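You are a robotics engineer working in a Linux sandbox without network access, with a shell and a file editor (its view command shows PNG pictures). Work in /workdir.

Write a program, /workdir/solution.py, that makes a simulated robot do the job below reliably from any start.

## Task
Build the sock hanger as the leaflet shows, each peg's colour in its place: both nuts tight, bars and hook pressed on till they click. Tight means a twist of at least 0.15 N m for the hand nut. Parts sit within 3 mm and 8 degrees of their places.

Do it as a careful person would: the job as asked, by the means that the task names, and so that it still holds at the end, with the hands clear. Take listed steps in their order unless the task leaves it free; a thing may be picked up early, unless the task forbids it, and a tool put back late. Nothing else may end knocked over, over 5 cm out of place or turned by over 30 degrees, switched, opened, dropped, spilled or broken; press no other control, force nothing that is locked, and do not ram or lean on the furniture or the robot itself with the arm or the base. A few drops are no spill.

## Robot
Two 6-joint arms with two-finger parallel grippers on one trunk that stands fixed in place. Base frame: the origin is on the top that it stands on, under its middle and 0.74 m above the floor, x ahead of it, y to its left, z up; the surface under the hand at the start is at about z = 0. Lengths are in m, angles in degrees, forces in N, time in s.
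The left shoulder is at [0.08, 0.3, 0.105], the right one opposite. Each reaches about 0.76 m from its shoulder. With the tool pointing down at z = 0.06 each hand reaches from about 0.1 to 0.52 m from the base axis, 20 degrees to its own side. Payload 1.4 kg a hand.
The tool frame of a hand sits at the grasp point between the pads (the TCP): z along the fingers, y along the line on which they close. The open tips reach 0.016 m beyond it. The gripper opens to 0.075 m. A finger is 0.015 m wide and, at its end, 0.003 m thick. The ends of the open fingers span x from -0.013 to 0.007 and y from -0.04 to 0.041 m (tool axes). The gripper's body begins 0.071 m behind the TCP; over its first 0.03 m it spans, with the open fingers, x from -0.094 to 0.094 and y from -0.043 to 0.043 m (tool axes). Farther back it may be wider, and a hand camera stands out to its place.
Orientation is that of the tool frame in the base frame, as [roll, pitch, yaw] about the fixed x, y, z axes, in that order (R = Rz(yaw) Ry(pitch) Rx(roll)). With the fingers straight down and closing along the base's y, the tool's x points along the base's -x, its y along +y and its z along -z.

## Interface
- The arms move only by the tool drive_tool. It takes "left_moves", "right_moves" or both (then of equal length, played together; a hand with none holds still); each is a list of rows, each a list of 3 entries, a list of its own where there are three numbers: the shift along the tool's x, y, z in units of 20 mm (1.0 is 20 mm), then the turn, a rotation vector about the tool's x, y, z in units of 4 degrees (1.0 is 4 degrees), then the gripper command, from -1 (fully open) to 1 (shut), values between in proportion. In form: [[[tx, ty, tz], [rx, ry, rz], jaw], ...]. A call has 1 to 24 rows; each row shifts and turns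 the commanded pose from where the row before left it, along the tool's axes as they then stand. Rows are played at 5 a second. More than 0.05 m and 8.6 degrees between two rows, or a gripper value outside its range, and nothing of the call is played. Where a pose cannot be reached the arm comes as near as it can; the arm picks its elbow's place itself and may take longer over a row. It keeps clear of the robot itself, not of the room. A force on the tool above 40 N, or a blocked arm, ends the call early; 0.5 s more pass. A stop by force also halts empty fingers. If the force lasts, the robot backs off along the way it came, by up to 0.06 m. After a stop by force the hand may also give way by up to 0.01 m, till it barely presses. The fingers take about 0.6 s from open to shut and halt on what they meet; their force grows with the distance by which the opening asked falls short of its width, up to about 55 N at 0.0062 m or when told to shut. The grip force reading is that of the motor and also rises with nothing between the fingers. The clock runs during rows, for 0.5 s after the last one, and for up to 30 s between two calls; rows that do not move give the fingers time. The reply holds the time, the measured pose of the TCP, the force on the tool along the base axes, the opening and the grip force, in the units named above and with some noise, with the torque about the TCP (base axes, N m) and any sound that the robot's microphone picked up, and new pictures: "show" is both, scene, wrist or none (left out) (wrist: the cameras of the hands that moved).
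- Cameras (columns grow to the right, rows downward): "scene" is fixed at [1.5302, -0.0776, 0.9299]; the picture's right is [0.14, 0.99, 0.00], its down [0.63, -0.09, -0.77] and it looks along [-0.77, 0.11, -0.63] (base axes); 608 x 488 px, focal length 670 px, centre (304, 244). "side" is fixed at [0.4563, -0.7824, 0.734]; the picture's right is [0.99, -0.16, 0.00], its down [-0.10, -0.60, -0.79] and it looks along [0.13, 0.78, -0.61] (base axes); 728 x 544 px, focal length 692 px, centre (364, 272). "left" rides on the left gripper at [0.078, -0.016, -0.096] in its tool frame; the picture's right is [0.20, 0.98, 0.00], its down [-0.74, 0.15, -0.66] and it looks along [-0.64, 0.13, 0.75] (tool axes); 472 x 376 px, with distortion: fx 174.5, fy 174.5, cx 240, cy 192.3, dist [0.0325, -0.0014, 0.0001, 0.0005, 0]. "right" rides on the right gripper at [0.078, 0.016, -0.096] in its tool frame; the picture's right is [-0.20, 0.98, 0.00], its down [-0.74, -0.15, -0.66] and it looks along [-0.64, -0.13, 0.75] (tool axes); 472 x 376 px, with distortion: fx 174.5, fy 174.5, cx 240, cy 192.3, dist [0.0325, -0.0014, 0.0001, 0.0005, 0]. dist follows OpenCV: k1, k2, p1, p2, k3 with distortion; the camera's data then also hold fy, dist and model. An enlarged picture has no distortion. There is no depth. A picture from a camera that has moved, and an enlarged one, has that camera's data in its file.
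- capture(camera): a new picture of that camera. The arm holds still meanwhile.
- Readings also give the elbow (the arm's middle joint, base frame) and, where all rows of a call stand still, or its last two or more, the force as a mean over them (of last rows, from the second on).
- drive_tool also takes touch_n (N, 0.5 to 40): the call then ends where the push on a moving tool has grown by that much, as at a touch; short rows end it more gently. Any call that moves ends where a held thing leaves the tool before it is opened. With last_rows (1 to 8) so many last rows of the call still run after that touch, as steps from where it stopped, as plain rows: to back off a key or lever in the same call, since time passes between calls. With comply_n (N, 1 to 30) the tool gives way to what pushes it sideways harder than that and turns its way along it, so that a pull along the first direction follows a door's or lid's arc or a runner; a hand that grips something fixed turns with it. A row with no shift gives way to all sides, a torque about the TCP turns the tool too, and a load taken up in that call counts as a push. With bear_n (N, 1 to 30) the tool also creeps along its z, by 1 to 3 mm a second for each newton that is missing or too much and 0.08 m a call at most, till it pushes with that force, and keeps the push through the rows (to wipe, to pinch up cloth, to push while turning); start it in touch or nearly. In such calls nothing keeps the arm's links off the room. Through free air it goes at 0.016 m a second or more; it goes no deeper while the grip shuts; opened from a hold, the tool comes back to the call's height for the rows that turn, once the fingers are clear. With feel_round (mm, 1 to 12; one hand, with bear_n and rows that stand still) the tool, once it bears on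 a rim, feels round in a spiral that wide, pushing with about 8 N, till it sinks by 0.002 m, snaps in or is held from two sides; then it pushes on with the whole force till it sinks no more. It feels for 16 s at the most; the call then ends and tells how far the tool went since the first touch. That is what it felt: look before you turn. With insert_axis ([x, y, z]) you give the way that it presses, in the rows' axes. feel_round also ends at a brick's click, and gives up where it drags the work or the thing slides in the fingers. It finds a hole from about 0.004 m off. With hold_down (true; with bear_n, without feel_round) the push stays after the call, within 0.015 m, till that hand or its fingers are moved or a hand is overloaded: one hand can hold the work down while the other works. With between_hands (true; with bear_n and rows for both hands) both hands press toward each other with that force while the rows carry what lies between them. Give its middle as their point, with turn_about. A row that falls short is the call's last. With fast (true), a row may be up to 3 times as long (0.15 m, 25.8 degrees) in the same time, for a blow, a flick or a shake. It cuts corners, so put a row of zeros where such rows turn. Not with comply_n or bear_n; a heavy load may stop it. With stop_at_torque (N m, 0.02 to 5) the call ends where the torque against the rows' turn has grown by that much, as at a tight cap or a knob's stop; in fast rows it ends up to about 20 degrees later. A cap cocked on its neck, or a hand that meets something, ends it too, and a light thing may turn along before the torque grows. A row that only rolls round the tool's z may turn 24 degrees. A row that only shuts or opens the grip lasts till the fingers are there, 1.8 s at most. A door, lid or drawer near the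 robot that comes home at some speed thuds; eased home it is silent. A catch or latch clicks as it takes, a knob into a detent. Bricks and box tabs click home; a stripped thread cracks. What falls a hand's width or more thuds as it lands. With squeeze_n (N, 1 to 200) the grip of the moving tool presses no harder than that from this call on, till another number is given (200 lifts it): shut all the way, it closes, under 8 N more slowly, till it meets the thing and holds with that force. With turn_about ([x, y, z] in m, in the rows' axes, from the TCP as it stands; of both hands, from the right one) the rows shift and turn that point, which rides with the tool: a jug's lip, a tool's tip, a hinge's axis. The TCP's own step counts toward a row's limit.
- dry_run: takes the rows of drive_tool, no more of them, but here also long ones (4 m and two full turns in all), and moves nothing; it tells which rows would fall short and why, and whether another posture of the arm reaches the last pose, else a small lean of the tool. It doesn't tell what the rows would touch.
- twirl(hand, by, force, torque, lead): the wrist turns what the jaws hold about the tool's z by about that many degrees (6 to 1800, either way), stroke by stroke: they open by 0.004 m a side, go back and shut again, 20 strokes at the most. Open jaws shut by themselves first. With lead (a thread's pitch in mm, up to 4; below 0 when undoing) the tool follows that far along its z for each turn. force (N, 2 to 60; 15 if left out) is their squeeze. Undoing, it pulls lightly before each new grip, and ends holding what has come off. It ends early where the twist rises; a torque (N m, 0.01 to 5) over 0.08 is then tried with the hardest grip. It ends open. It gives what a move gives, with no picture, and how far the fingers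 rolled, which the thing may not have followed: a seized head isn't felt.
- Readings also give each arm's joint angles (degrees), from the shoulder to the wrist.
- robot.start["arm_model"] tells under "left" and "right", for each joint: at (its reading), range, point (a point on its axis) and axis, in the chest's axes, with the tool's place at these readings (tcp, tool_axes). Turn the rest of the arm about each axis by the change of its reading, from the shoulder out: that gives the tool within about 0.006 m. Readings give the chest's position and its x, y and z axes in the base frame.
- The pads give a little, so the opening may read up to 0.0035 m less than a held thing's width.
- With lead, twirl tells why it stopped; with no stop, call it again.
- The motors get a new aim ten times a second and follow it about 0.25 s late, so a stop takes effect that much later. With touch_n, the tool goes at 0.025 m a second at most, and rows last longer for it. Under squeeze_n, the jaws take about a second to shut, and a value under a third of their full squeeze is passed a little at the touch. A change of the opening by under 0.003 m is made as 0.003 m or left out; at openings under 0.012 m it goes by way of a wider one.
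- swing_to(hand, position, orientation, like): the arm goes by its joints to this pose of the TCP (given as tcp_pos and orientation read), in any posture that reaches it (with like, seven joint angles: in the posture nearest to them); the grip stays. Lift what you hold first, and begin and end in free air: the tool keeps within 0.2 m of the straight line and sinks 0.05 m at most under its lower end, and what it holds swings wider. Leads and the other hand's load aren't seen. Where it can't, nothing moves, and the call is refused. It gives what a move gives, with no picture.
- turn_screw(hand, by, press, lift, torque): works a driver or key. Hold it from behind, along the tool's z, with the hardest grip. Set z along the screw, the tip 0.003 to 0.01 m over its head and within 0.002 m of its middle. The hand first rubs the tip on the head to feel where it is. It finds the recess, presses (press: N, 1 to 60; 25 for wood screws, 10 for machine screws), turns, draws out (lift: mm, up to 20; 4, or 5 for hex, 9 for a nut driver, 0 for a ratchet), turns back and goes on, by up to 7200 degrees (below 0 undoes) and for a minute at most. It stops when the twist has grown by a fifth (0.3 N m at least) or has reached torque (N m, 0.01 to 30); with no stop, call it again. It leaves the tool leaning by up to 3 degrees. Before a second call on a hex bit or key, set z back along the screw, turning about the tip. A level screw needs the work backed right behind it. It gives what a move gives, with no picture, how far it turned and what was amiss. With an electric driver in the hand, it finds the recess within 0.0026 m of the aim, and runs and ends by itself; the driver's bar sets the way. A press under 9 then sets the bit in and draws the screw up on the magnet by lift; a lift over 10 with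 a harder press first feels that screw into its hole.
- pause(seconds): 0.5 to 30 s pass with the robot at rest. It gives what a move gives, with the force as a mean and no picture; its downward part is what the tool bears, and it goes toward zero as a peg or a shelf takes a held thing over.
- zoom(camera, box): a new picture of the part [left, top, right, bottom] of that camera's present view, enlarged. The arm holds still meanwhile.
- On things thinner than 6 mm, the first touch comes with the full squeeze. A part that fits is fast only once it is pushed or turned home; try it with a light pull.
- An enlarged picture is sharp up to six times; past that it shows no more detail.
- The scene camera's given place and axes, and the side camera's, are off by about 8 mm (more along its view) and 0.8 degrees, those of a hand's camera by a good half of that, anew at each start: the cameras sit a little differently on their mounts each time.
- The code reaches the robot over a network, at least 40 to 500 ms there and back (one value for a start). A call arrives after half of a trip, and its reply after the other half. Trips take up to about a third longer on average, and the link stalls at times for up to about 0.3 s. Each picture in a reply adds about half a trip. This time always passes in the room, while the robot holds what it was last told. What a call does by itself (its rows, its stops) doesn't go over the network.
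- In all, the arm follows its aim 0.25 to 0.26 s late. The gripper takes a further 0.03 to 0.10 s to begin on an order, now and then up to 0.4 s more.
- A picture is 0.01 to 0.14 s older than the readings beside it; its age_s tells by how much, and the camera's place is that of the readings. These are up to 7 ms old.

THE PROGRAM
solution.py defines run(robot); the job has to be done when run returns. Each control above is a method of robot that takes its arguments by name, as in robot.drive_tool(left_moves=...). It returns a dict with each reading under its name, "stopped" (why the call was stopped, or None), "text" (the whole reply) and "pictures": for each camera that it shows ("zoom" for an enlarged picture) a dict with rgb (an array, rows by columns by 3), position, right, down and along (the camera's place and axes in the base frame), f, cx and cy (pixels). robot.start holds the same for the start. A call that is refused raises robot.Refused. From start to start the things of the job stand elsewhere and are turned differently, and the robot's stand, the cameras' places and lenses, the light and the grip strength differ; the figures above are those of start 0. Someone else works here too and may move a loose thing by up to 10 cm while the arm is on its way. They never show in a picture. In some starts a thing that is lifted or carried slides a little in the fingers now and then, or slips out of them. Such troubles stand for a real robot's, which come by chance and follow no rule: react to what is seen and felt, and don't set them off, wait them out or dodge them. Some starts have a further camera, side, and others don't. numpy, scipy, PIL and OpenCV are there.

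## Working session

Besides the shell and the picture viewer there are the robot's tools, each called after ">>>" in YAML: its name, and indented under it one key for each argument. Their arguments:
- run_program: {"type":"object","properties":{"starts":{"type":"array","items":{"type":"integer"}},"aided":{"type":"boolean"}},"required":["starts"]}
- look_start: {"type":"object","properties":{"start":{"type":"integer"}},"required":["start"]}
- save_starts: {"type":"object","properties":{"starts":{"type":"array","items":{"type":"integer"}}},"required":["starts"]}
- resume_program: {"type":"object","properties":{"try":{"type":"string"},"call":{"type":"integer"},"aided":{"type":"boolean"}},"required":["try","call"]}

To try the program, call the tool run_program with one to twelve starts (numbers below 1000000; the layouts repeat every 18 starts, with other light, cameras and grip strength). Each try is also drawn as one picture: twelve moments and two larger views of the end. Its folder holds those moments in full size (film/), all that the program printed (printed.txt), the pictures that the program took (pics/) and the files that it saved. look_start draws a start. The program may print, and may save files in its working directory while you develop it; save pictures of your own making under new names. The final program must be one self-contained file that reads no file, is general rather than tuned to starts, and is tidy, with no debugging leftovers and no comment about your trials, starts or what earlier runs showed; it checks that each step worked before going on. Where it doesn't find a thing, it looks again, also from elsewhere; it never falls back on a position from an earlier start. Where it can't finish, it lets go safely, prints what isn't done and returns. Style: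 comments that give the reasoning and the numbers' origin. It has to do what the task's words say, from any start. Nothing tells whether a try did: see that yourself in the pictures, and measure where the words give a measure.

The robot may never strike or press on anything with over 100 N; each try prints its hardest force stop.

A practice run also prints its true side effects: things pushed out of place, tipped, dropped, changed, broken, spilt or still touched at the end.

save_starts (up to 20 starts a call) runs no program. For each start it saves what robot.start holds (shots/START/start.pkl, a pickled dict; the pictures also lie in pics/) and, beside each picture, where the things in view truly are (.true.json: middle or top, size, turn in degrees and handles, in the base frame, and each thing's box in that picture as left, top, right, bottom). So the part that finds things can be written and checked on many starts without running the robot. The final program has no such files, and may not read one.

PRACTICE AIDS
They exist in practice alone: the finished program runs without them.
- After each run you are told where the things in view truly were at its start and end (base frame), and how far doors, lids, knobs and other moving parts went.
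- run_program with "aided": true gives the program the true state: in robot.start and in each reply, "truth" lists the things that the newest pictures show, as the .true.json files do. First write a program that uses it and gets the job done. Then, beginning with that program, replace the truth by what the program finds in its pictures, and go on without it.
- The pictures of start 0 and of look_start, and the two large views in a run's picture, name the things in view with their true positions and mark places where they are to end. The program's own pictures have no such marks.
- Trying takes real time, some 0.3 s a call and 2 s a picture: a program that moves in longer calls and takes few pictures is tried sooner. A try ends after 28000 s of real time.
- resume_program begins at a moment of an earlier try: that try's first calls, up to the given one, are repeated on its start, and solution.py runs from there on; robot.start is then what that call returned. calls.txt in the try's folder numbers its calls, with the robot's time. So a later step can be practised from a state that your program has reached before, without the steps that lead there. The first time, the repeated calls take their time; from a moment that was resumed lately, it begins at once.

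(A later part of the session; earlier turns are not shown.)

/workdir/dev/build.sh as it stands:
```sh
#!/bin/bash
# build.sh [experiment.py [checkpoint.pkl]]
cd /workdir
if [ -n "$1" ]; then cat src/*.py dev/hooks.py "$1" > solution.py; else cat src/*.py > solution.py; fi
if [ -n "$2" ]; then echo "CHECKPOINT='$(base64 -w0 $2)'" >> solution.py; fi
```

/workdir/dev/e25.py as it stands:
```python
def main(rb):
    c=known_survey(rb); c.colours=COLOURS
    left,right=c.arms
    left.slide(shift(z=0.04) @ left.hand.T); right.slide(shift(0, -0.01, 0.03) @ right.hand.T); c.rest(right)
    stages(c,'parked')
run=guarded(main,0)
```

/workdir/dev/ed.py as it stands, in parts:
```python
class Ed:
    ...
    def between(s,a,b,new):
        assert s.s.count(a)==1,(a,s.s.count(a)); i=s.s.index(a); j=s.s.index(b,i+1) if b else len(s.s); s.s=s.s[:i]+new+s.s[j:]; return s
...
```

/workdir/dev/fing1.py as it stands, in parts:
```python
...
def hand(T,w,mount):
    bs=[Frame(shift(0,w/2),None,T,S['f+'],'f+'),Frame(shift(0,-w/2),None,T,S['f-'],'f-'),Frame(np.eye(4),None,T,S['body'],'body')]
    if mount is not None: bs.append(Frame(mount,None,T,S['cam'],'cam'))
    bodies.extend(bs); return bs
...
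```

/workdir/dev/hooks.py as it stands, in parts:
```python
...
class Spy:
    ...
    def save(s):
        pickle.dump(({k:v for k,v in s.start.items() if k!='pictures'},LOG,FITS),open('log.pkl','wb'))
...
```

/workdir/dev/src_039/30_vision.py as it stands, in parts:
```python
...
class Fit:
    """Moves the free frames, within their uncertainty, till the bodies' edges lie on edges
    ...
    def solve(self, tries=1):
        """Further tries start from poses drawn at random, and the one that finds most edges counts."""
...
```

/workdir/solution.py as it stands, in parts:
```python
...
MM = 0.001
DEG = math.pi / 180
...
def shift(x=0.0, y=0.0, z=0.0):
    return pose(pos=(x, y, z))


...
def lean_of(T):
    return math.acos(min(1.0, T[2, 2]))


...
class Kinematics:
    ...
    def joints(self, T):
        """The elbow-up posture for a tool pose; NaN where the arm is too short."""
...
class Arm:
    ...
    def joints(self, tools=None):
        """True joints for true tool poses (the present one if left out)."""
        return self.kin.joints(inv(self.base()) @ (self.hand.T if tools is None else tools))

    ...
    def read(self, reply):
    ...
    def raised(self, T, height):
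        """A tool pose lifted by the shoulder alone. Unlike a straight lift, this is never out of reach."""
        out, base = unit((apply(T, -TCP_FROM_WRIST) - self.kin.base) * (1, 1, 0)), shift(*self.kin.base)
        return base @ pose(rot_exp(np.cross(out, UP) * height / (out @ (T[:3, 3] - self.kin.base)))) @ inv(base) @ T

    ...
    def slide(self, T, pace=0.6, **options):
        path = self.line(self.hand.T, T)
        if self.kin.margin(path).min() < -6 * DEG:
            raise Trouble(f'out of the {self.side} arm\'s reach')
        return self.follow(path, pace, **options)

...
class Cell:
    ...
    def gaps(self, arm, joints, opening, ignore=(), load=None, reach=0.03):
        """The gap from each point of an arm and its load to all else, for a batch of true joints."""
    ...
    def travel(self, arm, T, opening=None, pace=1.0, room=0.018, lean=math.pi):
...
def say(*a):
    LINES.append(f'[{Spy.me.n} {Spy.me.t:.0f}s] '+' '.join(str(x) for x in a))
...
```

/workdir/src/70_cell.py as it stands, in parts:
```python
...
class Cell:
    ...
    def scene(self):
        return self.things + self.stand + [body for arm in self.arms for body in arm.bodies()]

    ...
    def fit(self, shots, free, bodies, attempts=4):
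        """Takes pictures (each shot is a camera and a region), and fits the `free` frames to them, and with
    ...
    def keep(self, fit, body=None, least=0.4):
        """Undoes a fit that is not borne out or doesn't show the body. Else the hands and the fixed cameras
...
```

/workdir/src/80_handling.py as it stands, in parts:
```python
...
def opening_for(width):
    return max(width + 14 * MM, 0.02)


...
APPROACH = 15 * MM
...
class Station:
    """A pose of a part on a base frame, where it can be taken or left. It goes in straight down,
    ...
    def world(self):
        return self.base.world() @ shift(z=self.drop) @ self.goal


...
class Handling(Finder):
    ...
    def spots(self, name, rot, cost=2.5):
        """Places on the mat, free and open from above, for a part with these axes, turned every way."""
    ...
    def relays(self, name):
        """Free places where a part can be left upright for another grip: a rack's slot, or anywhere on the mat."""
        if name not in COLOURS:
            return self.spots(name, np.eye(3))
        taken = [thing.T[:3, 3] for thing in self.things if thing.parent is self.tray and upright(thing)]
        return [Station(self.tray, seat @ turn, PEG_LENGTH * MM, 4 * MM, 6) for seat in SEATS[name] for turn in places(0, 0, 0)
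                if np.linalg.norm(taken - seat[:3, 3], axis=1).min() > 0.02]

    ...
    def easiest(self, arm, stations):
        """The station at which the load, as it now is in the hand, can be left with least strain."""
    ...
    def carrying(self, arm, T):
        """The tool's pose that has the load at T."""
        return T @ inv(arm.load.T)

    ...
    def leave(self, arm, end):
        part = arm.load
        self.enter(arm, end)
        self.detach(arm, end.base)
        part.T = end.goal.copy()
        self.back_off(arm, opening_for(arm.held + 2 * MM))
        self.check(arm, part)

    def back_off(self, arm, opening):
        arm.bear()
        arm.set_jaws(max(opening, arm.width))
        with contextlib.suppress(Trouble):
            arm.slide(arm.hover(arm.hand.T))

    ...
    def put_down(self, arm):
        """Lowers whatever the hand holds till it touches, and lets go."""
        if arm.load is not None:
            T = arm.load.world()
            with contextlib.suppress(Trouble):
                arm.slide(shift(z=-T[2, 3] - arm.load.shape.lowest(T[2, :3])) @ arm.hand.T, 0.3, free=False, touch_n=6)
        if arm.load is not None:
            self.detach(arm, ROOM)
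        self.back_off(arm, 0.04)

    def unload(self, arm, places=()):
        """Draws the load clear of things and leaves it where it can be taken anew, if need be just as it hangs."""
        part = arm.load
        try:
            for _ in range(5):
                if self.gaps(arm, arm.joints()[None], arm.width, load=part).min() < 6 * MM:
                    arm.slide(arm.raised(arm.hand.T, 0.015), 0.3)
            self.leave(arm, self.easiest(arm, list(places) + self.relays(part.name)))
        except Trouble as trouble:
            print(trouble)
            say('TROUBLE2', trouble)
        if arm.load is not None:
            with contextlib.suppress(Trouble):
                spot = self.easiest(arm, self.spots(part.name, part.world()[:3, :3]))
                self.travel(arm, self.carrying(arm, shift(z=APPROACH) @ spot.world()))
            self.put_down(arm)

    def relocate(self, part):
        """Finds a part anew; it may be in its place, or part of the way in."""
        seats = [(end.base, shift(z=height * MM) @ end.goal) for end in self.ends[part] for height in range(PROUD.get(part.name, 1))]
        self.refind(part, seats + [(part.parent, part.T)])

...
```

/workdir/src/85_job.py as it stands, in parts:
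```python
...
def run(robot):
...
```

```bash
                    return part
            arm, start, hold, end = self.way(parts, ends)
            part = start.part
            parts, self.ends[part] = [part], ends
            try:
                self.rest(self.other(arm))
                self.take(arm, start, hold)
                self.leave(arm, end)
            except Trouble as trouble:
                print(trouble)
                say('TROUBLE', trouble)
                hold.cost += 2  # so that the same mishap isn't met again and again
                if arm.load is None:
                    self.back_off(arm, hold.opening)
                else:
                    self.unload(arm, [Station(start.base, start.goal)] * (start.entry == 0 and lean_of(start.goal) < DEG))
                self.relocate(part)
        raise Trouble(f'the {parts[0].name} did not get to its place')

    def restore(self, part):
        """Makes sure that a part which was brought to its place is still there."""
        self.relocate(part)
        self.bring([part], self.ends[part])

    # --- pressing

    def press_hold(self, arm, part, urge):
        """A hold in which the arm is at ease and, the more so the greater the urge, strong."""
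        def merit(hold):
            strain = self.full_strain(arm, Station(part.parent, part.T, -APPROACH, part=part), hold)
            if strain == math.inf:
                return -strain
            return urge * arm.strength(arm.joints(part.world() @ hold.T), inv(hold.T)[:3, 3]) - strain - hold.cost

        best, hold = best_of([(merit(hold), hold) for hold in PRESS_HOLDS[part.name]])
        if best == -math.inf:
            raise Trouble(f'the {arm.side} arm can\'t get at the {part.name} to press it')
        say('press', arm.side, part.name, tilt(hold.T)[:2], round(best, 1), arm.strength(arm.joints(part.world() @ hold.T), inv(hold.T)[:3, 3]), round(crook(arm.joints(part.world() @ hold.T)) / DEG))
        return hold

    def press(self, team, urge):
        """Each arm of a team pushes its part home till it snaps; meanwhile the other one bears down
        a little as a counterweight."""
        pushes, holds = {}, {arm: self.press_hold(arm, part, urge) for arm, part in team.items()}
        for arm in self.arms:
            if arm not in team:
                self.rest(arm)
        try:
            for arm, part in team.items():
                self.grip(arm, part, holds[arm])
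                pushes[part] = Push(arm, apply(part.world(), 0.005 * UP), wrap(yaw_of(part.T), math.pi))
            for force in (1.5, 4):
                for push in pushes.values():
                    push.to(force)
            for part, push in pushes.items():
                push.home(part in self.fast)
            for force in (1.5, 0):
                for push in pushes.values():
                    push.to(force)
        finally:
            self.fast |= {part for part, push in pushes.items() if push.snapped}
            for arm in team:
                arm.bear()
                arm.set_jaws(holds[arm].opening)
            for arm in team:
                self.back_off(arm, holds[arm].opening)

    # --- turning

    def stroke(self, arm, nut, stud):
        """The longest clockwise stroke round a nut, as tool poses about the foot of its stud.
        The wrist can't stand upright this far out, so the slanting hand has to swing round the stud."""
        headings = math.degrees(math.atan2(*(stud - arm.kin.base)[1::-1])) + np.arange(90, -91, -3)
        best = []
        for tilt in range(35, 61, 5):
            tools = np.array([grasp(np.array([0, 0, PLATE + 11]), heading, tilt) for heading in headings])
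            joints = arm.joints(shift(*stud) @ tools)
            free = (arm.kin.margin(joints) > 5 * DEG) & (crook(joints) > 28 * DEG)
            if free.any():
                free[free] = self.gaps(arm, joints[free], NUT_OPENING, [nut] + self.other(arm).bodies(), reach=0.012).min(1) > 4 * MM
            for run in np.split(np.arange(len(tools)), np.nonzero(np.diff(free))[0] + 1):
                if free[run[0]] and len(run) > len(best) + 1:
                    best = tools[run]
        return best

    def turn(self, arm, tools, squeeze, pace, **options):
        """One stroke: grips, turns, opens and swings back. Returns how far it turned, and whether the twist stopped it."""
        arm.settle(tools[0], 2.5 * MM, 3)
        arm.set_jaws(0, squeeze)
        if abs(arm.width - 0.0205) > 2.5 * MM:
            arm.set_jaws(NUT_OPENING)
            raise Trouble('the jaws did not close on the nut')
        start = arm.hand.T
        arm.bear(1.2 * UP)  # else the scatter in height could lift the light hanger off its cradle
        reply = arm.follow(arm.joints(tools), pace, free=False, **options)
        turned = -yaw_of(arm.hand.T @ inv(start))
        say('  turn', squeeze, round(turned / DEG), arm.width, arm.torque, reply['stopped'], [k for k in reply if k.startswith('stop')])
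        arm.bear()
        arm.set_jaws(NUT_OPENING)
        arm.follow(arm.joints(tools[:max(2, round(turned / (3 * DEG)) + 1)][::-1]), 1.25)
        return turned, 'the torque grew' in str(reply['stopped'])
EOF
cat > /tmp/edit2.py <<'EOF'
import sys; sys.path.insert(0,'/workdir/dev'); from ed import Ed
e=Ed('src/70_cell.py')
e.rep("self.things, self.fast, self.random = [], set(), np.random.default_rng(0)","self.things, self.random = [], np.random.default_rng(0)")
e.save()
e=Ed('src/85_job.py')
e.rep('''        views = [self.snap(camera, region) for camera in self.fixed]
        if arm.load is None:
            fit = self.fit(views + [self.snap(arm.camera, region)], [leaflet], self.things)
        else:
            fit = Fit(views, [leaflet], self.scene(), [leaflet]).solve()
''','''        if arm.load is None:
            fit = self.fit([(camera, region) for camera in self.fixed + [arm.camera]], [leaflet], self.things)
        else:
            fit = Fit([self.snap(camera, region) for camera in self.fixed], [leaflet], self.scene(), [leaflet]).solve()
''')
e.rep("way = self.plan([self.leaflet], ends, [arm], HOLDS['leaflet'])","way = self.plan([self.leaflet], ends, HOLDS['leaflet'], arms=[arm])")
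e.between("    def put_down(self, arm):","    # --- the steps","")
e.between("    def press_home(self, team):","    def press_bars",'''    def press_home(self, team):
        for attempt in range(4):
            try:
                self.press(team, 0.5 * (1 + attempt))
                self.refit_tray()
                for arm, part in team.items():
                    part.T[2, 3] = self.ends[part][0].goal[2, 3] if part in self.fast else part.T[2, 3]
                    part.T[:3, :3] = rot_z(round(yaw_of(part.T) / math.pi) * math.pi)
                    self.check(arm, part)
            except Trouble as trouble:
                print(trouble)
                say('TROUBLE', trouble)
                for part in set(team.values()) - self.fast:
                    self.restore(part)
            if self.fast.issuperset(team.values()):
                return
        raise Trouble('no click was heard')

''')
e.rep("self.travel(arm, shift(z=NUT_HOVER) @ stud() @ stroke[0], NUT_OPENING)","self.travel(arm, arm.hover(stud() @ stroke[0]), NUT_OPENING)")
e.rep('''                say('TROUBLE', trouble)
            if nut in self.fast:
''','''                say('TROUBLE', trouble)
                self.restore(nut)
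            if nut in self.fast:
''')
e.between("    def finish(self):",None,'''    def finish(self):
        for arm in self.arms:
            self.rest(arm)

    def give_up(self):
        """Leaves things as tidy as they can be left."""
        for arm in self.arms:
            with contextlib.suppress(Trouble):
                self.put_down(arm) if arm.load in (None, self.leaflet) else self.unload(arm)
        with contextlib.suppress(Trouble):
            if self.leaflet_home is not None:
                self.return_leaflet()
        with contextlib.suppress(Trouble):
            self.finish()

    def steps(self):
        """The leaflet goes back before the hook goes on, as the hook would stand in its way."""
        return [('finding the things', self.survey),
                ('reading the leaflet', self.read_leaflet),
                ('moving the leaflet aside', self.park_leaflet),
                ('setting out the nuts', self.set_out_nuts),
                ('setting the bars on the spine', self.put_bars),
                ('pressing the bars home', self.press_bars),
                ('setting the post on the studs', self.put_post),
                ('the first nut', lambda: self.put_nut(1)),
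                ('the second nut', lambda: self.put_nut(-1)),
                ('the outer bars\\' pegs', lambda: self.put_pegs(0)),
                ('the inner bars\\' pegs', lambda: self.put_pegs(1)),
                ('the spine\\'s pegs', lambda: self.put_pegs(2)),
                ('putting the leaflet back', self.return_leaflet),
                ('the hook', self.put_hook),
                ('drawing the hands back', self.finish)]


def run(robot):
    job = Job(robot)
    steps = job.steps()
    try:
        while steps:
            steps[0][1]()
            steps.pop(0)
        print('The hanger is built.')
    except Trouble as trouble:
        print(f'Stopped, as {trouble}. Not done:', ', '.join(what for what, _ in steps))
        job.give_up()
''')
e.rep('''class Job(Handling):
''','''class Job(Handling):
    leaflet = leaflet_home = None

''')
e.rep('''self.leaflet_home @ shift(y=-0.09) @ straighter @ shift(y=0.09)])
''','''self.leaflet_home @ shift(y=-0.09) @ straighter @ shift(y=0.09)])
        self.leaflet_home = None
''')
e.save()
e=Ed('dev/hooks.py')
e.rep("    S=c.steps(); N=[n for n,f in S]\n","    N='ready read parked staged loose bars post nut1 nut2 blue yellow red back hook end'.split(); S=[(n,f) for n,(w,f) in zip(N,c.steps())]\n")
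e.rep("    for a in c.arms:\n        a.held=getattr(a,'held',0)\n","""    if not hasattr(c,'ends'): c.ends={t:[Station(t.parent,pose(rot_z(k*math.pi),t.T[:3,3]*(1,1,t.name!='bar')),.01,.003) for k in (0,1)] for t in c.things if t.parent not in (ROOM,c.tray)}
    for a in c.arms:
        a.held=getattr(a,'held',0); a.extremes=np.concatenate([a.palm.shape.solids[0].corners[4:], a.palm.shape.solids[-1].corners[::2]])
""")
e.save()
EOF
python3 /tmp/edit2.py; export OMP_NUM_THREADS=1 OPENBLAS_NUM_THREADS=1; dev/build.sh dev/e25.py; timeout 560 python3 dev/mock.py 2 | tail -20; grep -E "plan|press|TROUBLE" /tmp/trace.txt | cut -c1-260
```

```text
[0 0s] Traceback (most recent call last):
  File "solution.py", line 2640, in run
    try: fn(rb)
         ~~^^^^
  File "solution.py", line 2722, in main
    c=known_survey(rb); c.colours=COLOURS
  File "solution.py", line 2656, in known_survey
    for v in V: c.keep(c.fit([v],[],refs))
                       ~~~~~^^^^^^^^^^^^^
  File "solution.py", line 1191, in fit
    views = [self.snap(*shot) for shot in shots]
             ~~~~~~~~~^^^^^^^
TypeError: Cell.snap() argument after * must be an iterable, not View

mock ok: calls 0 pictures 0 time 0 cpu 0.0
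```

```bash
cd /workdir; python3 - <<'EOF'
import sys; sys.path.insert(0,'/workdir/dev'); from ed import Ed
e=Ed('dev/hooks.py')
e.rep("    for v in V: c.keep(c.fit([v],[],refs))\n","    for v in V: c.keep(Fit([v],refs,c.scene(),[v.eye]).solve())\n")
e.save()
EOF
export OMP_NUM_THREADS=1 OPENBLAS_NUM_THREADS=1; dev/build.sh dev/e25.py; timeout 560 python3 dev/mock.py 2 | tail -20; grep -E "plan|press|TROUBLE" /tmp/trace.txt | cut -c1-260
```

```text
[628 693s]   push left 7 [-21.24  -0.01 -58.75] [0.64 9.82 1.05] [-0.4  0.9 -0.3] [-0.25  0.75 -0.66  0.22 -0.37  0.25]
[629 694s] EXTRA {'heard': 'snap'}
[629 694s]   push left 10 [-35.76  -1.1  -75.86] [-3.12 12.86  2.04] [-0.4  0.9 -0.3] [ 0.25 -1.01  0.42 -0.64  0.31 -0.25]
[630 695s]   push left 4 [-14.15  -0.63 -42.72] [-0.68  5.47  0.75] [-0.4  0.9 -0.3] [-0.25 -1.3  -0.7  -0.64  0.31  0.25]
[631 696s]   push left 1.5 [ -4.79  -0.1  -13.37] [-0.27  2.04  0.29] [-0.4  0.9 -0.3] [ 0.   -1.3  -0.7   0.22  0.31  0.25]
[632 697s]   push left 0 [-0.67 -0.29 -0.7 ] [-0.09  0.2   0.  ] [-0.4  0.9 -0.3] [ 0.   -1.3  -0.7  -0.64  0.31 -0.01]
[637 700s] tray [0. 0. 0. 0. 0. 0.]
[640 701s] hook [0. 0. 0. 0. 0. 0.] spine [0. 0. 0. 0. 0. 0.]
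[640 701s] checkpoint hook
[640 701s] cpu 9
[641 706s] checkpoint end
[641 706s] cpu 0
mock ok: calls 641 pictures 246 time 706 cpu 110.3
[5 8s] plan leaflet 2.4 22 [('left', [-80.0, -176.0, 0.0], (74, 17), 49), ('left', [-735.0, 197.0, 0.0], (74, 66), 93)]
[28 41s] plan nut 0.9 180 [('left', [-30.0, 100.0, 8.0], (38, 10), 62), ('left', [0.0, -100.0, 8.0], (38, 10), 66)]
[51 73s] plan bar 2.1 22 [('right', [223.0, 0.0, 20.0], (53, 90), 52), ('right', [-135.0, 0.0, 91.0], (53, 90), 88)]
[71 90s] plan bar 2.7 20 [('right', [264.0, 0.0, 20.0], (56, 90), 42), ('right', [-80.0, 0.0, 91.0], (56, 90), 91)]
[91 108s] plan bar 4.4 30 [('right', [305.0, 0.0, 20.0], (50, 90), 36), ('right', [80.0, 0.0, 91.0], (50, 90), 84)]
[113 127s] plan bar 7.0 18 [('right', [346.0, 0.0, 20.0], (56, 90), 39), ('right', [135.0, -0.0, 91.0], (56, 90), 82)]
[133 144s] press right bar (42, 90) 7.2 29.083250042031466 34
[133 144s] press left bar (0, -90) 15.4 34.0 54
[174 182s] press right bar (36, 90) 10.0 33.50763493343104 33
[198 206s] press right bar (33, 90) 12.0 34.0 48
[218 223s] plan post 1.7 172 [('left', [-335.0, 55.0, 8.0], (50, 60), 140), ('left', [0.0, 0.0, 89.0], (50, -30), 40)]
[241 250s] plan nut 2.5 435 [('right', [-0.0, -100.0, 8.0], (47, 70), 108), ('right', [38.0, 0.0, 105.0], (47, 90), 56)]
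[280 297s] plan nut 2.6 96 [('left', [30.0, 100.0, 8.0], (50, -10), 52), ('left', [-38.0, 0.0, 105.0], (50, 10), 77)]
[321 358s] plan blue 9.0 153 [('left', [-272.0, 0.0, 76.0], (77, 0), 141), ('left', [135.0, 82.0, 106.0], (77, 0), 36)]
[347 384s] plan blue 2.8 126 [('right', [-228.0, -92.0, 76.0], (50, 90), 90), ('right', [135.0, -82.0, 106.0], (50, 90), 58)]
[373 415s] plan blue 3.1 252 [('right', [-228.0, 46.0, 76.0], (50, 90), 47), ('right', [-135.0, -82.0, 106.0], (50, 90), 85)]
[397 437s] plan blue 4.4 269 [('left', [-228.0, 92.0, 76.0], (44, 90), 79), ('left', [-135.0, 82.0, 106.0], (44, 90), 36)]
[424 465s] plan yellow 6.9 254 [('left', [-272.0, 46.0, 76.0], (77, 0), 138), ('left', [80.0, 82.0, 106.0], (77, 0), 62)]
[448 490s] plan yellow 2.7 191 [('right', [-272.0, -92.0, 76.0], (44, 90), 76), ('right', [80.0, -82.0, 106.0], (44, 90), 59)]
[474 522s] plan yellow 2.6 235 [('right', [-228.0, -46.0, 76.0], (41, 90), 64), ('right', [-80.0, -82.0, 106.0], (41, 90), 70)]
[498 544s] plan yellow 5.5 225 [('left', [-228.0, 0.0, 76.0], (44, 0), 105), ('left', [-80.0, 82.0, 106.0], (44, 0), 57)]
[523 570s] plan red 3.5 45 [('right', [-272.0, -46.0, 76.0], (59, 90), 87), ('right', [170.0, 0.0, 92.0], (59, 90), 45)]
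[549 601s] plan red 3.9 283 [('left', [-272.0, 92.0, 76.0], (44, 90), 89), ('left', [-170.0, 0.0, 92.0], (44, 90), 55)]
[574 626s] plan leaflet 3.1 50 [('left', [-735.0, 197.0, 0.0], (74, 66), 101), ('left', [-80.0, -176.0, 0.0], (74, 17), 37)]
[597 661s] plan hook 3.2 72 [('left', [-335.0, -85.0, 8.0], (50, -20), 147), ('left', [0.0, 0.0, 139.0], (50, -20), 46)]
[617 682s] press left hook (47, -30) 14.4 32.39053627879786 37
```

```bash
cd /workdir; python3 - <<'EOF'
import sys; sys.path.insert(0,'/workdir/dev'); from ed import Ed
e=Ed('src/80_handling.py')
e.between("    def unload(self, arm, places=()):","    def relocate",'''    def unload(self, arm, stations=()):
        """Draws the load clear of things and leaves it where it can be taken anew, if need be just as it hangs.
        Returns whether it was then seen there."""
        part = arm.load
        try:
            for _ in range(5):
                if self.gaps(arm, arm.joints()[None], arm.width, load=part).min() < 6 * MM:
                    arm.slide(arm.raised(arm.hand.T, 0.015), 0.3)
            self.leave(arm, self.easiest(arm, list(stations) + self.relays(part.name)))
            return True
        except Trouble as trouble:
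            print(trouble)
            say('TROUBLE2', trouble)
        with contextlib.suppress(Trouble):
            if arm.load is not None:
                spot = self.easiest(arm, self.spots(part.name, part.world()[:3, :3]))
                self.travel(arm, self.carrying(arm, shift(z=APPROACH) @ spot.world()))
        self.put_down(arm)
        return False

''')
e.rep('''                if arm.load is None:
                    self.back_off(arm, hold.opening)
                else:
                    self.unload(arm, [Station(start.base, start.goal)] * (start.entry == 0 and lean_of(start.goal) < DEG))
                self.relocate(part)
''','''                if arm.load is None:
                    self.back_off(arm, hold.opening)
                    self.relocate(part)
                elif not self.unload(arm, [Station(start.base, start.goal)] * (start.entry == 0 and lean_of(start.goal) < DEG)):
                    self.relocate(part)
''')
e.rep("        self.back_off(arm, 0.04)\n","        self.back_off(arm, opening_for(arm.held + 0.01))\n")
e.save()
e=Ed('src/85_job.py')
e.rep('''            with contextlib.suppress(Trouble):
                self.put_down(arm) if arm.load in (None, self.leaflet) else self.unload(arm)
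''','''            with contextlib.suppress(Trouble):
                if arm.load is not None:
                    (self.put_down if arm.load is self.leaflet else self.unload)(arm)
''')
e.save()
EOF
export OMP_NUM_THREADS=1 OPENBLAS_NUM_THREADS=1; dev/build.sh dev/e25.py; timeout 560 python3 dev/mock.py 5 | tail -3; dev/build.sh dev/e28.py; python3 -m pyflakes solution.py 2>/dev/null | head; python3 -c "
exec(open('/workdir/solution.py').read()); print('ok')"
```

```text
[641 704s] checkpoint end
[641 704s] cpu 1
mock ok: calls 641 pictures 246 time 704 cpu 107.6
ok
```

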